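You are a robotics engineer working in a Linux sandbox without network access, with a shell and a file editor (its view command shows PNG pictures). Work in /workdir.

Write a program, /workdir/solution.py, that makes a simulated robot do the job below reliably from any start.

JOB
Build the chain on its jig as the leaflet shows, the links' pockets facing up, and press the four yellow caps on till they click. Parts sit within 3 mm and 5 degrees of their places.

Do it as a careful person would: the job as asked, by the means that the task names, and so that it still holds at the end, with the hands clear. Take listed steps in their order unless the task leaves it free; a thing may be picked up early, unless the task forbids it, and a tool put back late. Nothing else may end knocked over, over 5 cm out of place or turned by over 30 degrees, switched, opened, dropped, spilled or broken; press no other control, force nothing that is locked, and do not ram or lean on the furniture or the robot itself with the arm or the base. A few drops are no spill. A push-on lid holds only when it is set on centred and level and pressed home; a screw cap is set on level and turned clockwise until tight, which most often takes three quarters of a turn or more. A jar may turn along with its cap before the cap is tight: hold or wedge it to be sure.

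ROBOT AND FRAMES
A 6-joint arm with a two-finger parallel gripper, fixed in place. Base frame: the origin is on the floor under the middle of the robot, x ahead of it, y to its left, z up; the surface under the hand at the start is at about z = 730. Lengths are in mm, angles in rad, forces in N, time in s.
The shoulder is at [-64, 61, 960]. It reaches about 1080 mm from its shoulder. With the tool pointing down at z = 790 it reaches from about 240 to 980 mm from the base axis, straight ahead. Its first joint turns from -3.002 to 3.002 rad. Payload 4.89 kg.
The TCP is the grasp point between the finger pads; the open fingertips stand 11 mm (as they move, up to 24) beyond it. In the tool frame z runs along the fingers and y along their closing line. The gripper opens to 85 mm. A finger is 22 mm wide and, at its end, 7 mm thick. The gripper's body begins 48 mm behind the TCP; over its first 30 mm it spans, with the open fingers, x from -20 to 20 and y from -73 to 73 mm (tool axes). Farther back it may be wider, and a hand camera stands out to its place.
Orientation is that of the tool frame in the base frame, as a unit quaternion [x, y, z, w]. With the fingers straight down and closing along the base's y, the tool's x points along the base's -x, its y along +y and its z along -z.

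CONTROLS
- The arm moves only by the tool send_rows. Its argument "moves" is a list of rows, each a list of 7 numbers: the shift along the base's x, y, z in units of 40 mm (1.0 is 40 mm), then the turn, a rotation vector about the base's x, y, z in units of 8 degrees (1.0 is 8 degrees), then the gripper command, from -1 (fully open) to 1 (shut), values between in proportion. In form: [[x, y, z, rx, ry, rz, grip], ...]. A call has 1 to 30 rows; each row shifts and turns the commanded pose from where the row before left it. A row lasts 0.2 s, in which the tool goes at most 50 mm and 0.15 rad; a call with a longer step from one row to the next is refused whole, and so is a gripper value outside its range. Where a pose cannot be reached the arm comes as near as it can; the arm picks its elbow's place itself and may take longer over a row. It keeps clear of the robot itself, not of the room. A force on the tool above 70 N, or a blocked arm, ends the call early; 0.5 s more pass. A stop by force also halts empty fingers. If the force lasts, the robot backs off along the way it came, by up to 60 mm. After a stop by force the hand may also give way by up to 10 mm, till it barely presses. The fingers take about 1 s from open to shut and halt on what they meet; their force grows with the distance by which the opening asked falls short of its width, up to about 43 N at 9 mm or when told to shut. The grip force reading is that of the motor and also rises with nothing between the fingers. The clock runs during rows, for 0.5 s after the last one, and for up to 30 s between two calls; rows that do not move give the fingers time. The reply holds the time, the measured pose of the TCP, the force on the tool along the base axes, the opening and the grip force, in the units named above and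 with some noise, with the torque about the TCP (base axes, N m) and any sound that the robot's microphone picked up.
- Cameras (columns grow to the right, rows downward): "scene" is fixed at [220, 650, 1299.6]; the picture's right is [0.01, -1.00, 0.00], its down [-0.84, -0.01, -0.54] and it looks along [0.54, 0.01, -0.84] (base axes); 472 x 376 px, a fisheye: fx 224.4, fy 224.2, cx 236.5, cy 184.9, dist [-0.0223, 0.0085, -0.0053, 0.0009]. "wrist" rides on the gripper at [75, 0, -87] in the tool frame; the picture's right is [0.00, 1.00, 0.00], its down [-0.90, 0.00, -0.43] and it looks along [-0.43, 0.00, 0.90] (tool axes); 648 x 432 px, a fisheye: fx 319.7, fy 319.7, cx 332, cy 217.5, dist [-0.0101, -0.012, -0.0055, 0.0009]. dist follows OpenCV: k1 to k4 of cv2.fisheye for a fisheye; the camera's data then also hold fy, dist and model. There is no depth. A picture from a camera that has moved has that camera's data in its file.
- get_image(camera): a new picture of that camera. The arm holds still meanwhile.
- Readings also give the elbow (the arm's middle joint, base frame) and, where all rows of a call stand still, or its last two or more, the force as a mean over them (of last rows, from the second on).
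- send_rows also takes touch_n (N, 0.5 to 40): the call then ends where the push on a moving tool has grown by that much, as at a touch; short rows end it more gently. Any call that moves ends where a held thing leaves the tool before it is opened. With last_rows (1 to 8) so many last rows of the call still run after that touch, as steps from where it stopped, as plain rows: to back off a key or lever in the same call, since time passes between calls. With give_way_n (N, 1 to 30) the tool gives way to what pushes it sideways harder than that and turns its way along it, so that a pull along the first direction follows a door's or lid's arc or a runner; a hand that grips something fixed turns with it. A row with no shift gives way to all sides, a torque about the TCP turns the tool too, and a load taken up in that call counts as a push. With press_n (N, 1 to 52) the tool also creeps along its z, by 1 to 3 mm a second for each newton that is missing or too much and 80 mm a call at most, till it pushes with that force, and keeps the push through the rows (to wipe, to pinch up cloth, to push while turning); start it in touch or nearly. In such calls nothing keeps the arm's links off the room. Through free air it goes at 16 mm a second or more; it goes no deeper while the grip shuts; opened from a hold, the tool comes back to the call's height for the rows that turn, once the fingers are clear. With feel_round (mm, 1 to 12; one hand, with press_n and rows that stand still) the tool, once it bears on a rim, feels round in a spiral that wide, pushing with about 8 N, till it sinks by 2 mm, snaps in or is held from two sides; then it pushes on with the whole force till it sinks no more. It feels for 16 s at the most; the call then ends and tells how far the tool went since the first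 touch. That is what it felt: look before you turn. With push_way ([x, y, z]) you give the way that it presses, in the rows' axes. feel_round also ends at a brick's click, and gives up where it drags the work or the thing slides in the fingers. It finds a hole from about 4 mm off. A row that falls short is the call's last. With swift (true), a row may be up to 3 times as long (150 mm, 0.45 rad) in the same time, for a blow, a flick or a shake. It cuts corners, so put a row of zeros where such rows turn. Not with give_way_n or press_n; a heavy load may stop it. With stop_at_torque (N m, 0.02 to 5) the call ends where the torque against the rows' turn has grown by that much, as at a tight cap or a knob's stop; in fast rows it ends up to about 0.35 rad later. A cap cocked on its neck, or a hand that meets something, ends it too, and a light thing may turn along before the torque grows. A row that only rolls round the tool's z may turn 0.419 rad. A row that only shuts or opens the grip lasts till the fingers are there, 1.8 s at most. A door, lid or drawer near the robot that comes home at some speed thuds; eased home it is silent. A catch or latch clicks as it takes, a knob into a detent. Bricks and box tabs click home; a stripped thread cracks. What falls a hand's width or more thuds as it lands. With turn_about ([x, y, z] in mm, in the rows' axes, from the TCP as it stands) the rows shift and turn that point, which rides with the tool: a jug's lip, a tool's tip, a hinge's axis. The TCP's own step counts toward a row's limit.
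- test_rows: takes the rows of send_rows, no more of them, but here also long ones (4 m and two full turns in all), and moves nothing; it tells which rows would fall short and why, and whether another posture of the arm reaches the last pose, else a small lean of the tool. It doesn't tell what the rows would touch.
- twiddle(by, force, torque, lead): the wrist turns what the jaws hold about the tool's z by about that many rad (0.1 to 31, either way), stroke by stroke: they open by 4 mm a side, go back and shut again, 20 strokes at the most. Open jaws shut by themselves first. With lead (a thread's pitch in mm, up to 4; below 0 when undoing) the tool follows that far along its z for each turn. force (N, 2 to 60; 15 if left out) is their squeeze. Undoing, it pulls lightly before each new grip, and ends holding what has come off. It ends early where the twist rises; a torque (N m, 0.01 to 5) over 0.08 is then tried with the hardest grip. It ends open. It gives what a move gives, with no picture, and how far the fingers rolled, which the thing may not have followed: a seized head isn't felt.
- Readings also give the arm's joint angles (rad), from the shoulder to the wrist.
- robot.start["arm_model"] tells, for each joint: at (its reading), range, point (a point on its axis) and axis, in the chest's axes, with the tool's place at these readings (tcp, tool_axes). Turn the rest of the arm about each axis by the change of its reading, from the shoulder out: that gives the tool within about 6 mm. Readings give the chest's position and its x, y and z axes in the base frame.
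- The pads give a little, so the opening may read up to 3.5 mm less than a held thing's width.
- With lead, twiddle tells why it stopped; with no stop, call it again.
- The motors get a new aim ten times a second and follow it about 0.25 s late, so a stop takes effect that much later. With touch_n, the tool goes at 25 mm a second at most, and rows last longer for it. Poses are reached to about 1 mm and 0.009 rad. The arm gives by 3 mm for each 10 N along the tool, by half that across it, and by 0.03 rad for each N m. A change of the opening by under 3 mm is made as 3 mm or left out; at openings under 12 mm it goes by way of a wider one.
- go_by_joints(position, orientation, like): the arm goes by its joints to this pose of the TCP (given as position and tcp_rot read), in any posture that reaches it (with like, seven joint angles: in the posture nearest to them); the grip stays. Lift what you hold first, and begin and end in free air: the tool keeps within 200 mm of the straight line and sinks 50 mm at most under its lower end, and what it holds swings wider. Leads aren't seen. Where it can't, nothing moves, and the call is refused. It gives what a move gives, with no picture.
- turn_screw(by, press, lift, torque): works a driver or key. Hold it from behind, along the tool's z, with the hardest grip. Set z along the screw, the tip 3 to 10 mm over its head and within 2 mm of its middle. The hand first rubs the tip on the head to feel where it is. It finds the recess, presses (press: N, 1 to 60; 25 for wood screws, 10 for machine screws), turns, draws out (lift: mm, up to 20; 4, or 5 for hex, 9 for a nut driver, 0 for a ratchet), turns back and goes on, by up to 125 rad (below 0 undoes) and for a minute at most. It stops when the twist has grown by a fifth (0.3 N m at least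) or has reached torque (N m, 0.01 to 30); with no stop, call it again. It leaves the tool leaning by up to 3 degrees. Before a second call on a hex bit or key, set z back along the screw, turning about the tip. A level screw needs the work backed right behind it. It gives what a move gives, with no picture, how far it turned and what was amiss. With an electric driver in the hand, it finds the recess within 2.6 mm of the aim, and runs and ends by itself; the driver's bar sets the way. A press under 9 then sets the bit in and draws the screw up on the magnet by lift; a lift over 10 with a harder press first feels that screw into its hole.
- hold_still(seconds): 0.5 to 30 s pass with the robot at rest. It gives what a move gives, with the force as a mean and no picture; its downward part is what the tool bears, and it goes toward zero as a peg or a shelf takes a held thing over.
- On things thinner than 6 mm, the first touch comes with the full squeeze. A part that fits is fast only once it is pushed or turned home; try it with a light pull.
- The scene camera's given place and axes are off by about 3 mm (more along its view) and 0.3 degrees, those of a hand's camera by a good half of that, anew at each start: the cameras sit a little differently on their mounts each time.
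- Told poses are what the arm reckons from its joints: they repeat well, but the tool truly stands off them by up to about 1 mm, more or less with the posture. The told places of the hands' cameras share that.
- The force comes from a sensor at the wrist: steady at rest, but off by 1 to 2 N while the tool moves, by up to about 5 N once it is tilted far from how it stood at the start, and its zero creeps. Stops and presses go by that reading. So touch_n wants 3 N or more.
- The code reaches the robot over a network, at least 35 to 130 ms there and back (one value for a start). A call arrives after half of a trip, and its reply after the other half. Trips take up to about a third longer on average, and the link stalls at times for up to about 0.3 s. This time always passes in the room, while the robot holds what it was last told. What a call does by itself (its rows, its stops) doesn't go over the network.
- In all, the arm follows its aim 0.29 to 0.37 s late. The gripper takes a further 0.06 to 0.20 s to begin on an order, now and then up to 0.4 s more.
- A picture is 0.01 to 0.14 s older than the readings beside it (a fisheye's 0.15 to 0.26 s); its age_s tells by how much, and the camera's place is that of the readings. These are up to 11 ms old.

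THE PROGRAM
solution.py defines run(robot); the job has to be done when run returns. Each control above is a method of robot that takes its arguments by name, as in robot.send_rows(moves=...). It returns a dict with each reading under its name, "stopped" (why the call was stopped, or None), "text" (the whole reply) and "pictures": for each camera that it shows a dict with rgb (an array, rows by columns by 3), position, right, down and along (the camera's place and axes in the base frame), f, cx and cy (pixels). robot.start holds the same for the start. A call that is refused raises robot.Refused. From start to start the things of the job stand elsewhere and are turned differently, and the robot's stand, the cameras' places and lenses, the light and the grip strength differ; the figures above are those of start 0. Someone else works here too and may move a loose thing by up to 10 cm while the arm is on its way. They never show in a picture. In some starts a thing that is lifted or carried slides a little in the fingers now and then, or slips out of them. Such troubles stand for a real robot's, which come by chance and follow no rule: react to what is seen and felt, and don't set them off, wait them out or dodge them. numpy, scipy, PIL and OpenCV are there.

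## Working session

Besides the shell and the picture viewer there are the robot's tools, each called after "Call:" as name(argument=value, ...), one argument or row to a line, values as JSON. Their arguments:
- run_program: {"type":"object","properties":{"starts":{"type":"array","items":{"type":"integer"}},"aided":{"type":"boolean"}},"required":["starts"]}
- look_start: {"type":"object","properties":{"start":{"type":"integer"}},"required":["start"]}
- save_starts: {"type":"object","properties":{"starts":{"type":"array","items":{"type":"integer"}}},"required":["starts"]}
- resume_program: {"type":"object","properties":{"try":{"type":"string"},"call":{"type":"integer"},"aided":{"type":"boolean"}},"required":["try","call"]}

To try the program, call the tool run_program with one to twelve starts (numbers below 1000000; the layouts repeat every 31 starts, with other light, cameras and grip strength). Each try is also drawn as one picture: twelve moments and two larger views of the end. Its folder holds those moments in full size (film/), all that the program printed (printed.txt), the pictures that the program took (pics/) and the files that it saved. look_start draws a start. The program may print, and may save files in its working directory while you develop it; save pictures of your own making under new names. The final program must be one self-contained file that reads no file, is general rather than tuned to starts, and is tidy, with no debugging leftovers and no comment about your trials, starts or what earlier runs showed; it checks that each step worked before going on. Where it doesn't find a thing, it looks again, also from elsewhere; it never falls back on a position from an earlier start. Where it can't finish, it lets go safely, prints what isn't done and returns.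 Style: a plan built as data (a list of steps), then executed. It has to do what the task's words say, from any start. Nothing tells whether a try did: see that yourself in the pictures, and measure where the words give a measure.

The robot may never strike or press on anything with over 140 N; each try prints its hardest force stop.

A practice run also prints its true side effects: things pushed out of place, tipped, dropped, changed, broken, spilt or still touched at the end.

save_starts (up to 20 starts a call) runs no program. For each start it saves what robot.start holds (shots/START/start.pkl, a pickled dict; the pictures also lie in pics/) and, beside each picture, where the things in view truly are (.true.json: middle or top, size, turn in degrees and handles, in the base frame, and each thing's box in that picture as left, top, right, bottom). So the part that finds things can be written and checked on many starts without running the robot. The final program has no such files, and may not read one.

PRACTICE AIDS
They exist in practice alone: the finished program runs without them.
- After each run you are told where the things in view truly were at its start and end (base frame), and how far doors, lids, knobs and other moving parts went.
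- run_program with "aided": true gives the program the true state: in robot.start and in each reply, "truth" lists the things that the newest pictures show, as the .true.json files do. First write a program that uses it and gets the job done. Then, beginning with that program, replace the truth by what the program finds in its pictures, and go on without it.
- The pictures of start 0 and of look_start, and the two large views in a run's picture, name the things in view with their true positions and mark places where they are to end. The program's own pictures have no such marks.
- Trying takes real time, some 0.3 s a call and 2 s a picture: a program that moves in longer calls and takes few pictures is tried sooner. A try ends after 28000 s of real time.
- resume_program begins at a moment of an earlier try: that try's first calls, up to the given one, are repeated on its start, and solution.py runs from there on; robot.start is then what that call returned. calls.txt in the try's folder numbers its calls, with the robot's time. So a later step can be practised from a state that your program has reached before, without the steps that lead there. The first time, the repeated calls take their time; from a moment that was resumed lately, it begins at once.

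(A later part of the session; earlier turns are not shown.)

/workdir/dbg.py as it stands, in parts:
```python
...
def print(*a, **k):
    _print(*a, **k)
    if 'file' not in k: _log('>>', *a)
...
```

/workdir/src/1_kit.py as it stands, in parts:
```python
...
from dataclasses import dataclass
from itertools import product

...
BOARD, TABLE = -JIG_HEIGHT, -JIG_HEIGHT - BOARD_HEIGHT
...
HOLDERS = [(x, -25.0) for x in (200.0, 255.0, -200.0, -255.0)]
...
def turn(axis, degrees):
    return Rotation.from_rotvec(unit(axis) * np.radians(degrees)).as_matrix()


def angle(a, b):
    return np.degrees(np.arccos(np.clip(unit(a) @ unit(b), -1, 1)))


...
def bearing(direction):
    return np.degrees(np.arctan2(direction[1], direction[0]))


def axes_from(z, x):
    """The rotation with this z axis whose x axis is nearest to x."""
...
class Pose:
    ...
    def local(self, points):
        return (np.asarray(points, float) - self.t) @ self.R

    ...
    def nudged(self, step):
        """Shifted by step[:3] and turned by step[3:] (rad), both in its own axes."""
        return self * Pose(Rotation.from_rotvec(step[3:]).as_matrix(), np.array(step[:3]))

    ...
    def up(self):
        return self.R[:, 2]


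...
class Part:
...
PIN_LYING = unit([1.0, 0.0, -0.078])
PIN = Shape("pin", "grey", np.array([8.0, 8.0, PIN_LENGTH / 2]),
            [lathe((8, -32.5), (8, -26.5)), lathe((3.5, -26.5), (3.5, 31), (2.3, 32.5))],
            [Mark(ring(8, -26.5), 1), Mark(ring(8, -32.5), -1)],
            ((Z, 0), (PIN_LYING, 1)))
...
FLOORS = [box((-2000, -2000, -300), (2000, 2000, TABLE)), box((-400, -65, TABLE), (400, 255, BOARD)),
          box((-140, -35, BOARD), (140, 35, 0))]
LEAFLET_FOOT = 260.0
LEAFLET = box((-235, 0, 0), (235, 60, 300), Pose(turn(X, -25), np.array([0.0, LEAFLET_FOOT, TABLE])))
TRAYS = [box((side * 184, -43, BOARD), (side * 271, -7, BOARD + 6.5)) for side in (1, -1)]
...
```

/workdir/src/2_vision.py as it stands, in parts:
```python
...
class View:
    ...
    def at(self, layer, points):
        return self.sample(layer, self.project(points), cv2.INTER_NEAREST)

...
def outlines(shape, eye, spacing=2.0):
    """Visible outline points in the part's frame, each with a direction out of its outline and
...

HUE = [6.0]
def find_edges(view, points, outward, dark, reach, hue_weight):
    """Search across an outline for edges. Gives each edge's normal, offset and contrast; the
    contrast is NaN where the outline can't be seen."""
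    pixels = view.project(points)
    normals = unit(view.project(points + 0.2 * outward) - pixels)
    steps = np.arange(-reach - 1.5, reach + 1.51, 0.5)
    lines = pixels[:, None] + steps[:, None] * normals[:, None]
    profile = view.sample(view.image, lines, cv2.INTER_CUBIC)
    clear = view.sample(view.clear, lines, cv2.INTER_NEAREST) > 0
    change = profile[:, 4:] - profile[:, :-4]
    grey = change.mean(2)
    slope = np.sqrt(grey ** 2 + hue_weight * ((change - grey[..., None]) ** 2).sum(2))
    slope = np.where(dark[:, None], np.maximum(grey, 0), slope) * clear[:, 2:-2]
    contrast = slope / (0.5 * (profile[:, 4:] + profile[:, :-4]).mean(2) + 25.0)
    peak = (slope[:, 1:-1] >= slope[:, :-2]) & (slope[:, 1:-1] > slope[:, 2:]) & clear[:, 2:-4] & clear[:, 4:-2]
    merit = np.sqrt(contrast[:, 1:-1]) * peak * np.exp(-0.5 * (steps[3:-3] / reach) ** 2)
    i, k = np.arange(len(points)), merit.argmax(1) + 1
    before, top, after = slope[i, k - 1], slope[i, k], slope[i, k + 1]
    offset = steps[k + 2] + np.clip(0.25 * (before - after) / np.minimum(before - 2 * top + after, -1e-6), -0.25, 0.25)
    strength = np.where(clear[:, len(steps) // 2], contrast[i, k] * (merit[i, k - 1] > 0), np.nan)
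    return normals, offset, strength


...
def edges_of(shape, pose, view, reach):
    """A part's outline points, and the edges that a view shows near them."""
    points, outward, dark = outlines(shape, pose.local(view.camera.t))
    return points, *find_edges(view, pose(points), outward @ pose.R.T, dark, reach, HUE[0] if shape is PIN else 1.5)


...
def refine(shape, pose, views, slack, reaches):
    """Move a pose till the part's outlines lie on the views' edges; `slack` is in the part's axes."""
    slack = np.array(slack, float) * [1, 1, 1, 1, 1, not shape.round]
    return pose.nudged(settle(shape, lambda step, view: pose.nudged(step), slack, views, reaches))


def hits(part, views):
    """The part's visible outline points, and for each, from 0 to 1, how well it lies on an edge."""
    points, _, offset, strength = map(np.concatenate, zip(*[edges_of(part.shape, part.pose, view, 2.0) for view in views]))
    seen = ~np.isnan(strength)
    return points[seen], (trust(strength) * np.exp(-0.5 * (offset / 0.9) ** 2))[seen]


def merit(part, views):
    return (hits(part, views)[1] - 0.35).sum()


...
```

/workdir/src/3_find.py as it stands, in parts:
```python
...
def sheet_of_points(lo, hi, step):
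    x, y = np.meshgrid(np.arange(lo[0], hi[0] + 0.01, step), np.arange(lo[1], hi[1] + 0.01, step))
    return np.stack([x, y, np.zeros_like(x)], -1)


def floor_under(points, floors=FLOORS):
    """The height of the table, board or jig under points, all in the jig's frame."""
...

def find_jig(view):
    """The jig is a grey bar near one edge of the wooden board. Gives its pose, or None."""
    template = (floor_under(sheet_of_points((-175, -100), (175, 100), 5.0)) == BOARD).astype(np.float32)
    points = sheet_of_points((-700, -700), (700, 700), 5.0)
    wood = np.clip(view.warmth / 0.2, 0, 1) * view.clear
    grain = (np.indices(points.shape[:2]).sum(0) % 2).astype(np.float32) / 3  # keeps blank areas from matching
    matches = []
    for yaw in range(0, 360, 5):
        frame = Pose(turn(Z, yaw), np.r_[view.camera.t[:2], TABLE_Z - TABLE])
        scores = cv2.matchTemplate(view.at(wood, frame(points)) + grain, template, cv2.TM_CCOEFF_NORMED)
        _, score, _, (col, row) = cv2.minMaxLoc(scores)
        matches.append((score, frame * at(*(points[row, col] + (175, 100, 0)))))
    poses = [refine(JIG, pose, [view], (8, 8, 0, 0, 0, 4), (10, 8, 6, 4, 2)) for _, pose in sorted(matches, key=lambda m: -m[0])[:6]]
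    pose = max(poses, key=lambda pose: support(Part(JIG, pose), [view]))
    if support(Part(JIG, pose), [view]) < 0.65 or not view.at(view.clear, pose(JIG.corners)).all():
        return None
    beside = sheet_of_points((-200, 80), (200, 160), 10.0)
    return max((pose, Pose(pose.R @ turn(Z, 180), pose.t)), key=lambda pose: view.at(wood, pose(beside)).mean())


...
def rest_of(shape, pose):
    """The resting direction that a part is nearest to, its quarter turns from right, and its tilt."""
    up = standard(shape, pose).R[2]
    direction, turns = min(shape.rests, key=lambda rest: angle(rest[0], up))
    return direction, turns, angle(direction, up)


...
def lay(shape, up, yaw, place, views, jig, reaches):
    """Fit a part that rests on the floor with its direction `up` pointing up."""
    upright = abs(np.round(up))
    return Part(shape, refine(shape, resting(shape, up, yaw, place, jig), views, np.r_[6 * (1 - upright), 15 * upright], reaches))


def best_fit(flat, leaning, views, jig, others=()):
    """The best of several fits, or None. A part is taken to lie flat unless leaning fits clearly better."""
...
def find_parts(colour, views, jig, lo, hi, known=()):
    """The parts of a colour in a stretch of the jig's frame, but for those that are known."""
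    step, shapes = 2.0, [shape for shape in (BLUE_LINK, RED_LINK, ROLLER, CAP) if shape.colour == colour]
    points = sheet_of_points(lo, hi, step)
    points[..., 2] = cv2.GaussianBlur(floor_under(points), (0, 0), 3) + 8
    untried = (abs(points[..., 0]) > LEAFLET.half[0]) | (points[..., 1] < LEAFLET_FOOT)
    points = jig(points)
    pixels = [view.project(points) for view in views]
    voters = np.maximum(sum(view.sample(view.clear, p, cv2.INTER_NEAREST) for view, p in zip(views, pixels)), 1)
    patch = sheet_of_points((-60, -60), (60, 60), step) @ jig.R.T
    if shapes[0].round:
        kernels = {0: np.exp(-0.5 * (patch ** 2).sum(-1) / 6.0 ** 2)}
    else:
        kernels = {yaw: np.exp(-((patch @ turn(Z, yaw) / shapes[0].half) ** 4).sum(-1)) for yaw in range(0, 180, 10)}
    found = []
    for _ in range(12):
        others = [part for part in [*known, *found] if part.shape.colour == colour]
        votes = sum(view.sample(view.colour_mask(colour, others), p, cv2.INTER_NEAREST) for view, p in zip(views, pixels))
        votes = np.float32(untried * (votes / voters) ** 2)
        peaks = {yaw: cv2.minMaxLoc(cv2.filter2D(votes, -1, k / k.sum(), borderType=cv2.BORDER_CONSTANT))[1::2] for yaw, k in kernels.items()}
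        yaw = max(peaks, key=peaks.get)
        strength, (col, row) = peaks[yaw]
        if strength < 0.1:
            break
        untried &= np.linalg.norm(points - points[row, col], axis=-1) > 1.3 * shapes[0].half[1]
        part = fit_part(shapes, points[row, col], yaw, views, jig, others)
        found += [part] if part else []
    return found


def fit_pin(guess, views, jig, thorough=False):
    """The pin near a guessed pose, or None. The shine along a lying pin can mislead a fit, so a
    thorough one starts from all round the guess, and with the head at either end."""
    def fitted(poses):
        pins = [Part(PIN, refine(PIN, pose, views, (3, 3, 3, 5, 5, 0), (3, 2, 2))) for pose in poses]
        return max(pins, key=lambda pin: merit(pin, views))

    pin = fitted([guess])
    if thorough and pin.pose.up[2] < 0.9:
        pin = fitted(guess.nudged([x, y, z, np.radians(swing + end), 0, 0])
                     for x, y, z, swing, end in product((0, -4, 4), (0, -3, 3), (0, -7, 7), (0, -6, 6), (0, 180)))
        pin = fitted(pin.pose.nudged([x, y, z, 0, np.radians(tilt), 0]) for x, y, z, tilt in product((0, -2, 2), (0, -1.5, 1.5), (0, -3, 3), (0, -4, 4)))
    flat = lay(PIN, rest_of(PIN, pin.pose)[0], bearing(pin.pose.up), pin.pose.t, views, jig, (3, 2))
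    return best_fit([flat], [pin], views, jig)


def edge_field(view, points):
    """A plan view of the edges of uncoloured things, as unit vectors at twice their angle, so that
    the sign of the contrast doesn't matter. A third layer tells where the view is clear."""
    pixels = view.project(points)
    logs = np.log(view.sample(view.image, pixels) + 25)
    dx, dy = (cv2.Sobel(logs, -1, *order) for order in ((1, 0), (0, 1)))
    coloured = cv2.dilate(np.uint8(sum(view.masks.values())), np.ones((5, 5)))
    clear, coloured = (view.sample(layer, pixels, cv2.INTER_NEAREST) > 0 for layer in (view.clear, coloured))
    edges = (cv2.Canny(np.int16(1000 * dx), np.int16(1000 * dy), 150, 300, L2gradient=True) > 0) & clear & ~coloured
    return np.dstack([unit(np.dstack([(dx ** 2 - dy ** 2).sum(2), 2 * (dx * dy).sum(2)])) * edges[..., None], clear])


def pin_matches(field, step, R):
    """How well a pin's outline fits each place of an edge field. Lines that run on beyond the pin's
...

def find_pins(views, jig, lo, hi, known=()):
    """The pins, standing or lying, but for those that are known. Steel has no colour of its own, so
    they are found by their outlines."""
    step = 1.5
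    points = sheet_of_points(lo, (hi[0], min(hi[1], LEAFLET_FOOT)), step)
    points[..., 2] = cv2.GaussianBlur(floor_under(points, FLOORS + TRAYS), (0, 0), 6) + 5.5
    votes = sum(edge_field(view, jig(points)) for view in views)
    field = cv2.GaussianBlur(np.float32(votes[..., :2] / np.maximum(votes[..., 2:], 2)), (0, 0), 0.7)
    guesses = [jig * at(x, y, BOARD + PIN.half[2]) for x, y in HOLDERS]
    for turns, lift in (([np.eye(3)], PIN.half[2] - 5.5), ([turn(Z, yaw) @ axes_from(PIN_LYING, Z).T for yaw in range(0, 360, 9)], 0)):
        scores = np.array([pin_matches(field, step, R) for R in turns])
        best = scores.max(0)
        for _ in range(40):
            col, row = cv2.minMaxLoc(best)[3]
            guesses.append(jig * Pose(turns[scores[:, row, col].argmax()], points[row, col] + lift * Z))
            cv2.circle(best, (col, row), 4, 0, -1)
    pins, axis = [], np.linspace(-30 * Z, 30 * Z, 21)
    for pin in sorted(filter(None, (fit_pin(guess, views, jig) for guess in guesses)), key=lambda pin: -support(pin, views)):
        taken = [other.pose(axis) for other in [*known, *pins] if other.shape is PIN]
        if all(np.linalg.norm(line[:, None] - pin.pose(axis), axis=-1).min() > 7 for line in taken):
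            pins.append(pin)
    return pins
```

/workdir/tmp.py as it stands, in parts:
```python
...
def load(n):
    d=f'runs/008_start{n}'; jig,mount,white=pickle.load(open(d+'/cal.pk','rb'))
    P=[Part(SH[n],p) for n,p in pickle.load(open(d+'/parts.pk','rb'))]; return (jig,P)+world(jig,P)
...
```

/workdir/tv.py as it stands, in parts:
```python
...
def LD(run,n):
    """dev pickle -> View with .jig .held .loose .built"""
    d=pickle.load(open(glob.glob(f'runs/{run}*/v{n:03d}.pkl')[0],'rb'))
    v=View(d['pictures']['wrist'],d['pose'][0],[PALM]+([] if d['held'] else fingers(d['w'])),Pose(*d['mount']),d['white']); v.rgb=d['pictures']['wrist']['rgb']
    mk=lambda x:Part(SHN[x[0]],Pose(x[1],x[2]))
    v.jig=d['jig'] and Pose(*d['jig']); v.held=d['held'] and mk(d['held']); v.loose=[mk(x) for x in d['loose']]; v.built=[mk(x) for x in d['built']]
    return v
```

```bash
cd /workdir && python3 - <<'E'
def sub(f,a,b,n=1):
    s=open(f).read(); assert s.count(a)>=1,(f,a); open(f,'w').write(s.replace(a,b) if n==0 else s.replace(a,b,n))
v='src/2_vision.py'; f='src/3_find.py'
sub(v,'HUE = [6.0]\n','')
sub(v,'HUE[0] if shape is PIN else 1.5)','hue_weight)')
sub(v,'''    points, outward, dark = outlines(shape, pose.local(view.camera.t))
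    return points, *''','''    points, outward, dark = outlines(shape, pose.local(view.camera.t))
    hue_weight = 6.0 if shape is PIN else 1.5  # the shine on steel makes false edges, but only grey ones
    return points, *''')
s=open(f).read()
i=s.index('def fit_pin('); j=s.index('def edge_field(')
s=s[:i]+'''def best_pin(guesses, views):
    pins = [Part(PIN, refine(PIN, guess, views, (3, 3, 3, 5, 5, 0), (3, 2, 2))) for guess in guesses]
    return max(pins, key=lambda pin: merit(pin, views))


def fit_pin(pin, views, jig):
    """A closer fit of a pin, or None. A lying one is tried from all round, with the head at either end."""
    if pin.pose.up[2] < 0.9:
        starts = product((0, -4, 4), (0, -3, 3), (0, -6, 6), (0, 180))
        pin = best_pin([pin.pose.nudged([x, y, z, np.radians(end), 0, 0]) for x, y, z, end in starts], views)
        starts = product((0, -2, 2), (0, -3, 3), (0, -4, 4), (0, -4, 4))
        pin = best_pin([pin.pose.nudged([x, 0, z, *np.radians([swing, tilt, 0])]) for x, z, swing, tilt in starts], views)
    flat = lay(PIN, rest_of(PIN, pin.pose)[0], bearing(pin.pose.up), pin.pose.t, views, jig, (3, 2))
    return best_fit([flat], [pin], views, jig)


'''+s[j:]
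i=s.index('def find_pins(')
s=s[:i]+'''def pin_guesses(views, jig, lo, hi):
    """Poses in which a pin may stand or lie. Steel has no colour of its own, so outlines are matched."""
    step = 1.5
    points = sheet_of_points(lo, hi, step)
    points[..., 2] = cv2.GaussianBlur(floor_under(points, FLOORS + TRAYS), (0, 0), 6) + 5.5
    votes = sum(edge_field(view, jig(points)) for view in views) * off_the_leaflet(points)[..., None]
    field = cv2.GaussianBlur(np.float32(votes[..., :2] / np.maximum(votes[..., 2:], 2)), (0, 0), 0.7)
    lying = [turn(Z, yaw) @ axes_from(PIN_LYING, Z).T for yaw in range(0, 360, 9)]
    for turns, lift in (([np.eye(3)], PIN.half[2] - 5.5), (lying, 0.0)):
        scores = np.array([pin_matches(field, step, R) for R in turns])
        best = scores.max(0)
        for _ in range(40):
            col, row = cv2.minMaxLoc(best)[3]
            yield jig * Pose(turns[scores[:, row, col].argmax()], points[row, col] + lift * Z)
            cv2.circle(best, (col, row), 4, 0, -1)
    yield from (jig * at(x, y, BOARD + PIN.half[2]) for x, y in HOLDERS if lo[0] < x < hi[0] and lo[1] < y < hi[1])


def find_pins(views, jig, lo, hi, known=()):
    """The pins in a stretch of the jig's frame, but for those that are known."""
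    pins, axis = [], np.linspace(-30 * Z, 30 * Z, 21)

    def new(pin):
        lines = [other.pose(axis) for other in [*known, *pins] if other.shape is PIN]
        return all(np.linalg.norm(line[:, None] - pin.pose(axis), axis=-1).min() > 7 for line in lines)

    rough = [best_pin([guess], views) for guess in pin_guesses(views, jig, lo, hi)]
    for share, pin in sorted(((support(pin, views), pin) for pin in rough), key=lambda fit: -fit[0]):
        if share > 0.42 and new(pin) and (pin := fit_pin(pin, views, jig)) and new(pin):
            pins.append(pin)
    return pins
'''
s=s.replace('''    untried = (abs(points[..., 0]) > LEAFLET.half[0]) | (points[..., 1] < LEAFLET_FOOT)
''','''    untried = off_the_leaflet(points)
''').replace('def find_jig(','''def off_the_leaflet(points):
    return (abs(points[..., 0]) > LEAFLET.half[0]) | (points[..., 1] < LEAFLET_FOOT)


def find_jig(''')
open(f,'w').write(s)
E
./build.sh dbg.py
cat > t_pin.py <<'E'
from tv import *
import time,sys,sol
np.set_printoptions(precision=1,suppress=True,linewidth=200)
for r in sys.argv[1:]:
    T=[t for t in pickle.load(open(f'runs/{r}/truth.pk','rb')) if t['name']=='chain pin']
    close=[[LD(r,19+2*i),LD(r,20+2*i)] for i in range(4)]
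    for ns in ((7,8,9),(10,11,12),range(13,19)):
        vs=[LD(r,n) for n in ns]; J=vs[0].jig; t0=time.time(); P=find_pins(vs,J,(-540,-280),(540,370)); print(r,ns,round(time.time()-t0,1),len(P),[round(support(p,vs),2).item() for p in P])
        for p in P:
            if p.pose.up[2]>0.999: continue
            i=int(np.argmin([np.linalg.norm(p.pose.t-t['centre']) for t in T])); t=T[i]
            print(f"    {J.local(p.pose.t)} T{angle(p.pose.up,Z):.0f} y{bearing(p.pose.up):.0f} sup {support(p,vs):.2f}",p.pose.t-t['centre'] if ns[0]>7 else '')
    for t,vs in zip(T,close):
        c=J.local(t['centre'])[:2]+(7,-6); t0=time.time(); P=find_pins(vs,J,c-60,c+60)
        print('  close',round(time.time()-t0,1),t['tilt'],[f"{q.pose.t-t['centre']} T{angle(q.pose.up,Z):.0f} y{bearing(q.pose.up):.0f} {support(q,vs):.2f}" for q in P])
E
python3 t_pin.py 011_start19 > o1.txt & python3 t_pin.py 011_start3 011_start12 > o2.txt; wait; cat o1.txt o2.txt
```

```text
011_start19 (7, 8, 9) 14.8 4 [0.78, 0.77, 0.62, 0.72]
011_start19 (10, 11, 12) 26.9 5 [0.73, 0.6, 0.54, 0.46, 0.46]
    [-31.9 109.5 -18.1] T94 y15 sup 0.60 [ 0.3 -1.5 -0.1]
    [186.5  -9.1 -15.3] T81 y51 sup 0.46 [-10.6  -3.8  -1.3]
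    [220.9  -4.  -21.4] T94 y-46 sup 0.46 [ 17.3 -24.7  -7.4]
011_start19 range(13, 19) 42.5 4 [0.75, 0.66, 0.59, 0.45]
    [-32.4 110.1 -16.4] T94 y15 sup 0.66 [ 0.3 -0.8  1.6]
    [-225.9  -29.2  -13.6] T90 y139 sup 0.59 [-3.   2.   0.4]
    [187.9  -0.9 -15.6] T89 y-114 sup 0.45 [-3.8  0.9 -1.6]
  close 4.5 95 ['[-0.  -0.3 -0.1] T94 y15 0.56']
  close 2.1 90 []
  close 4.6 90 ['[19.2 36.6 23.7] T1 y-168 0.72', '[-0.   0.5 -1.4] T91 y66 0.66']
  close 4.1 0 ['[-0.9 -0.3  1. ] T0 y-165 0.64', '[ -2.5 -71.5 -24.3] T86 y-45 0.46']
011_start3 (7, 8, 9) 13.9 4 [0.75, 0.71, 0.65, 0.59]
011_start3 (10, 11, 12) 23.1 4 [0.79, 0.78, 0.69, 0.63]
    [-228.   -26.4  -18.1] T94 y137 sup 0.69 [-1.  -1.2 -4.1]
011_start3 range(13, 19) 29.7 5 [0.8, 0.73, 0.62, 0.52, 0.47]
    [-228.1  -23.4  -18.1] T94 y-42 sup 0.62 [ 1.   1.1 -4.1]
  close 2.1 0 ['[ 0.3  0.3 -0.5] T0 y-164 0.68']
  close 2.1 90 []
  close 2.1 0 ['[ 0.5 -0.1 -0.5] T0 y-172 0.68']
  close 4.3 0 ['[ 0.1  0.2 -0.5] T0 y-168 0.75', '[-31.6 -61.    3.8] T0 y-68 0.77']
011_start12 (7, 8, 9) 16.4 4 [0.77, 0.6, 0.75, 0.69]
011_start12 (10, 11, 12) 16.1 4 [0.82, 0.76, 0.62, 0.68]
    [-285.7  -24.1  -18.5] T100 y136 sup 0.68 [-0.6  2.8 -3.4]
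011_start12 range(13, 19) 22.1 4 [0.78, 0.78, 0.69, 0.51]
    [-283.5  -21.6  -18.1] T94 y133 sup 0.51 [ 2.8  3.1 -3. ]
  close 2.2 0 ['[ 0.9  1.4 -0.5] T0 y-157 0.66']
  close 2.1 100 []
  close 2.1 0 ['[ 1.1  0.1 -0.5] T0 y160 0.75']
  close 4.1 0 ['[1.  1.1 0.9] T1 y-131 0.81', '[-29.1 -62.4  -0.5] T0 y-159 0.76']
```

```bash
cd /workdir && cat > t_pin2.py <<'E'
from tv import *
np.set_printoptions(precision=1,suppress=True,linewidth=200)
for r,i in (('011_start3',1),('011_start12',1),('011_start19',1)):
    t=[t for t in pickle.load(open(f'runs/{r}/truth.pk','rb')) if t['name']=='chain pin'][i]
    vs=[LD(r,19+2*i),LD(r,20+2*i)]; J=vs[0].jig; c=J.local(t['centre'])[:2]+(7,-6)
    G=list(pin_guesses(vs,J,c-60,c+60))[40:80]; print(r)
    for k,g in enumerate(G):
        if np.linalg.norm(g.t-t['centre'])<9:
            p=best_pin([g],vs); pts,f=hits(p,vs); h=np.hypot(*pts[:,:2].T)>5
            print('  ',k,g.t-t['centre'],round(bearing(g.up)),'->',p.pose.t-t['centre'],round(bearing(p.pose.up)),f"T{angle(p.pose.up,Z):.0f} {f[h].mean():.2f} {f[~h].mean():.2f} merit {merit(p,vs):.1f}")
E
python3 t_pin2.py
```

```text
011_start3
   1 [ 2.8 -0.7  1.6] 135 -> [ 3.5 -1.1  0.6] 137 T96 0.24 0.46 merit 5.5
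   2 [-3.5  1.4  1.7] -45 -> [-3.2  1.   3.1] -45 T95 0.47 0.38 merit 9.5
   5 [-0.4 -6.   1.6] 135 -> [-0.7 -6.2  2.6] 134 T96 0.31 0.52 merit 17.3
   8 [-6.7 -3.9  1.3] -45 -> [-7.4 -3.3  2.1] -44 T92 0.19 0.43 merit 1.9
   9 [-0.4  6.7  1.4] -54 -> [-0.8  6.1  1.2] -53 T93 0.35 0.37 merit 2.0
   17 [8.1 2.5 1.1] 135 -> [7.8 2.6 2.1] 135 T91 0.32 0.31 merit -5.8
011_start12
   0 [ 1.8  0.4 -2.8] 135 -> [ 2.3 -0.3 -2.5] 137 T91 0.40 0.63 merit 34.5
   3 [-5.7  1.4 -3.3] -45 -> [-6.7  2.7 -3.5] -46 T95 0.10 0.42 merit -3.8
   4 [-1.4 -4.9 -2.6] 135 -> [-0.8 -4.2 -4.6] 134 T93 0.31 0.42 merit 5.6
   16 [ 7.1 -2.8 -1.7] 135 -> [ 7.3 -2.7 -3.4] 134 T93 0.24 0.37 merit -4.4
   21 [-0.3  6.7 -3.3] -54 -> [-0.7  6.4 -2.7] -52 T96 0.11 0.42 merit -2.8
   29 [ 7.1  3.5 -2.7] 135 -> [ 7.9  4.2 -5.2] 136 T97 0.28 0.38 merit -1.4
011_start19
   0 [ 3.9 -6.   1.5] 135 -> [ 4.1 -6.8  2. ] 134 T93 0.25 0.46 merit 7.5
   1 [-5.7  3.5  1.5] -45 -> [-6.1  3.7  2.2] -44 T96 0.27 0.50 merit 13.2
   2 [ 0.7 -0.7  1.6] 126 -> [ 1.2 -1.7  0.4] 128 T97 0.21 0.66 merit 26.0
   10 [-4.6 -3.9  0.8] -45 -> [-3.3 -4.1  2.2] -48 T93 0.26 0.52 merit 15.7
   21 [5.  5.6 1.6] 135 -> [4.2 3.8 4.5] 135 T94 0.28 0.34 merit -5.2
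```

```bash
cd /workdir && python3 - <<'E'
f='src/3_find.py'
s=open(f).read()
s=s.replace('''    yield from (jig * at(x, y, BOARD + PIN.half[2]) for x, y in HOLDERS if lo[0] < x < hi[0] and lo[1] < y < hi[1])
''','')
i=s.index('def find_pins(')
s=s[:i]+'''def find_pins(views, jig, lo, hi, known, likely, count):
    """Pins other than the known ones: at the likely poses, and if these are fewer than `count`,
    all over a stretch of the jig's frame."""
    pins, axis = [], np.linspace(-30 * Z, 30 * Z, 21)

    def new(pin):
        lines = [other.pose(axis) for other in [*known, *pins] if other.shape is PIN]
        return all(np.linalg.norm(line[:, None] - pin.pose(axis), axis=-1).min() > 7 for line in lines)

    for guesses in (likely, pin_guesses(views, jig, lo, hi)):
        rough = sorted((best_pin([guess], views) for guess in guesses), key=lambda pin: -hits(pin, views)[1].sum() ** 2 / (1 + len(hits(pin, views)[1])) ** 2)
        for pin in islice(filter(new, rough), count + 4):
            if (pin := fit_pin(pin, views, jig)) and new(pin):
                pins.append(pin)
        if len(pins) >= count:
            break
    return sorted(pins, key=lambda pin: -support(pin, views))
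'''
s=s.replace("key=lambda pin: -hits(pin, views)[1].sum() ** 2 / (1 + len(hits(pin, views)[1])) ** 2)","key=lambda pin: -np.append(hits(pin, views)[1], [0] * 15).mean())")
open(f,'w').write(s)
k='src/1_kit.py'; s=open(k).read().replace('from itertools import product','from itertools import islice, product'); open(k,'w').write(s)
E
./build.sh dbg.py
cat > t_pin.py <<'E'
from tv import *
import time,sys,sol
np.set_printoptions(precision=1,suppress=True,linewidth=200)
for r in sys.argv[1:]:
    T=[t for t in pickle.load(open(f'runs/{r}/truth.pk','rb')) if t['name']=='chain pin']
    close=[[LD(r,19+2*i),LD(r,20+2*i)] for i in range(4)]
    for ns in ((7,8,9),(10,11,12),range(13,19)):
        vs=[LD(r,n) for n in ns]; J=vs[0].jig; t0=time.time(); P=find_pins(vs,J,(-540,-280),(540,370),[],[J * at(x, y, BOARD + PIN.half[2]) for x, y in HOLDERS],4); print(r,ns,round(time.time()-t0,1),len(P),[round(support(p,vs),2).item() for p in P])
        for p in P:
            if p.pose.up[2]>0.999: continue
            i=int(np.argmin([np.linalg.norm(p.pose.t-t['centre']) for t in T])); t=T[i]
            print(f"    {J.local(p.pose.t)} T{angle(p.pose.up,Z):.0f} y{bearing(p.pose.up):.0f} sup {support(p,vs):.2f}",p.pose.t-t['centre'] if ns[0]>7 else '')
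    for t,vs in zip(T,close):
        if not t['tilt']: continue
        c=J.local(t['centre'])[:2]+(7,-6); t0=time.time(); P=find_pins(vs,J,c-70,c+70,[],[],1)
        print('  close',round(time.time()-t0,1),t['tilt'],[f"{q.pose.t-t['centre']} T{angle(q.pose.up,Z):.0f} y{bearing(q.pose.up):.0f} {support(q,vs):.2f}" for q in P])
E
python3 t_pin.py 011_start19 > o1.txt & python3 t_pin.py 011_start3 011_start12 > o2.txt; wait; cat o1.txt o2.txt
```

```text
011_start19 (7, 8, 9) 0.3 4 [0.77, 0.72, 0.72, 0.62]
011_start19 (10, 11, 12) 30.6 5 [0.73, 0.6, 0.54, 0.49, 0.46]
    [-31.9 109.5 -18.1] T94 y15 sup 0.60 [ 0.3 -1.5 -0.1]
    [-214.3  -37.7  -13.7] T93 y-50 sup 0.49 [ -0.7 -12.1   0.3]
    [186.5  -9.1 -15.3] T81 y51 sup 0.46 [-10.6  -3.8  -1.3]
011_start19 range(13, 19) 53.7 5 [0.75, 0.66, 0.63, 0.46, 0.45]
    [-32.4 110.1 -16.4] T94 y15 sup 0.66 [ 0.3 -0.8  1.6]
    [-222.2  -30.1  -13. ] T89 y-50 sup 0.63 [-0.9 -1.2  1. ]
    [229.8 -10.9 -17.1] T86 y-45 sup 0.46 [ 18.7 -35.8  -3.1]
    [187.9  -0.9 -15.6] T89 y-114 sup 0.45 [-3.8  0.9 -1.6]
  close 10.5 95 ['[-0.  -0.3 -0.1] T94 y15 0.56']
  close 13.2 90 ['[ 0.5 -0.6 -0.2] T91 y-49 0.63']
  close 10.6 90 ['[19.2 36.6 23.8] T1 y-168 0.73', '[-0.1  0.5 -1.1] T91 y66 0.66']
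011_start3 (7, 8, 9) 0.3 4 [0.71, 0.65, 0.59, 0.47]
011_start3 (10, 11, 12) 23.8 4 [0.79, 0.78, 0.69, 0.63]
    [-228.   -26.4  -18.1] T94 y137 sup 0.69 [-1.  -1.2 -4.1]
011_start3 range(13, 19) 48.8 4 [0.8, 0.73, 0.62, 0.52]
    [-228.1  -23.4  -18.1] T94 y-42 sup 0.62 [ 1.   1.1 -4.1]
  close 12.7 90 ['[ 1.2 -1.4  1.6] T90 y-45 0.70']
011_start12 (7, 8, 9) 0.2 4 [0.77, 0.75, 0.69, 0.6]
011_start12 (10, 11, 12) 26.6 4 [0.82, 0.76, 0.71, 0.44]
011_start12 range(13, 19) 45.3 4 [0.78, 0.78, 0.69, 0.51]
    [-283.5  -21.6  -18.1] T94 y133 sup 0.51 [ 2.8  3.1 -3. ]
  close 12.7 100 ['[ 0.3  1.2 -0.8] T100 y135 0.71']
```

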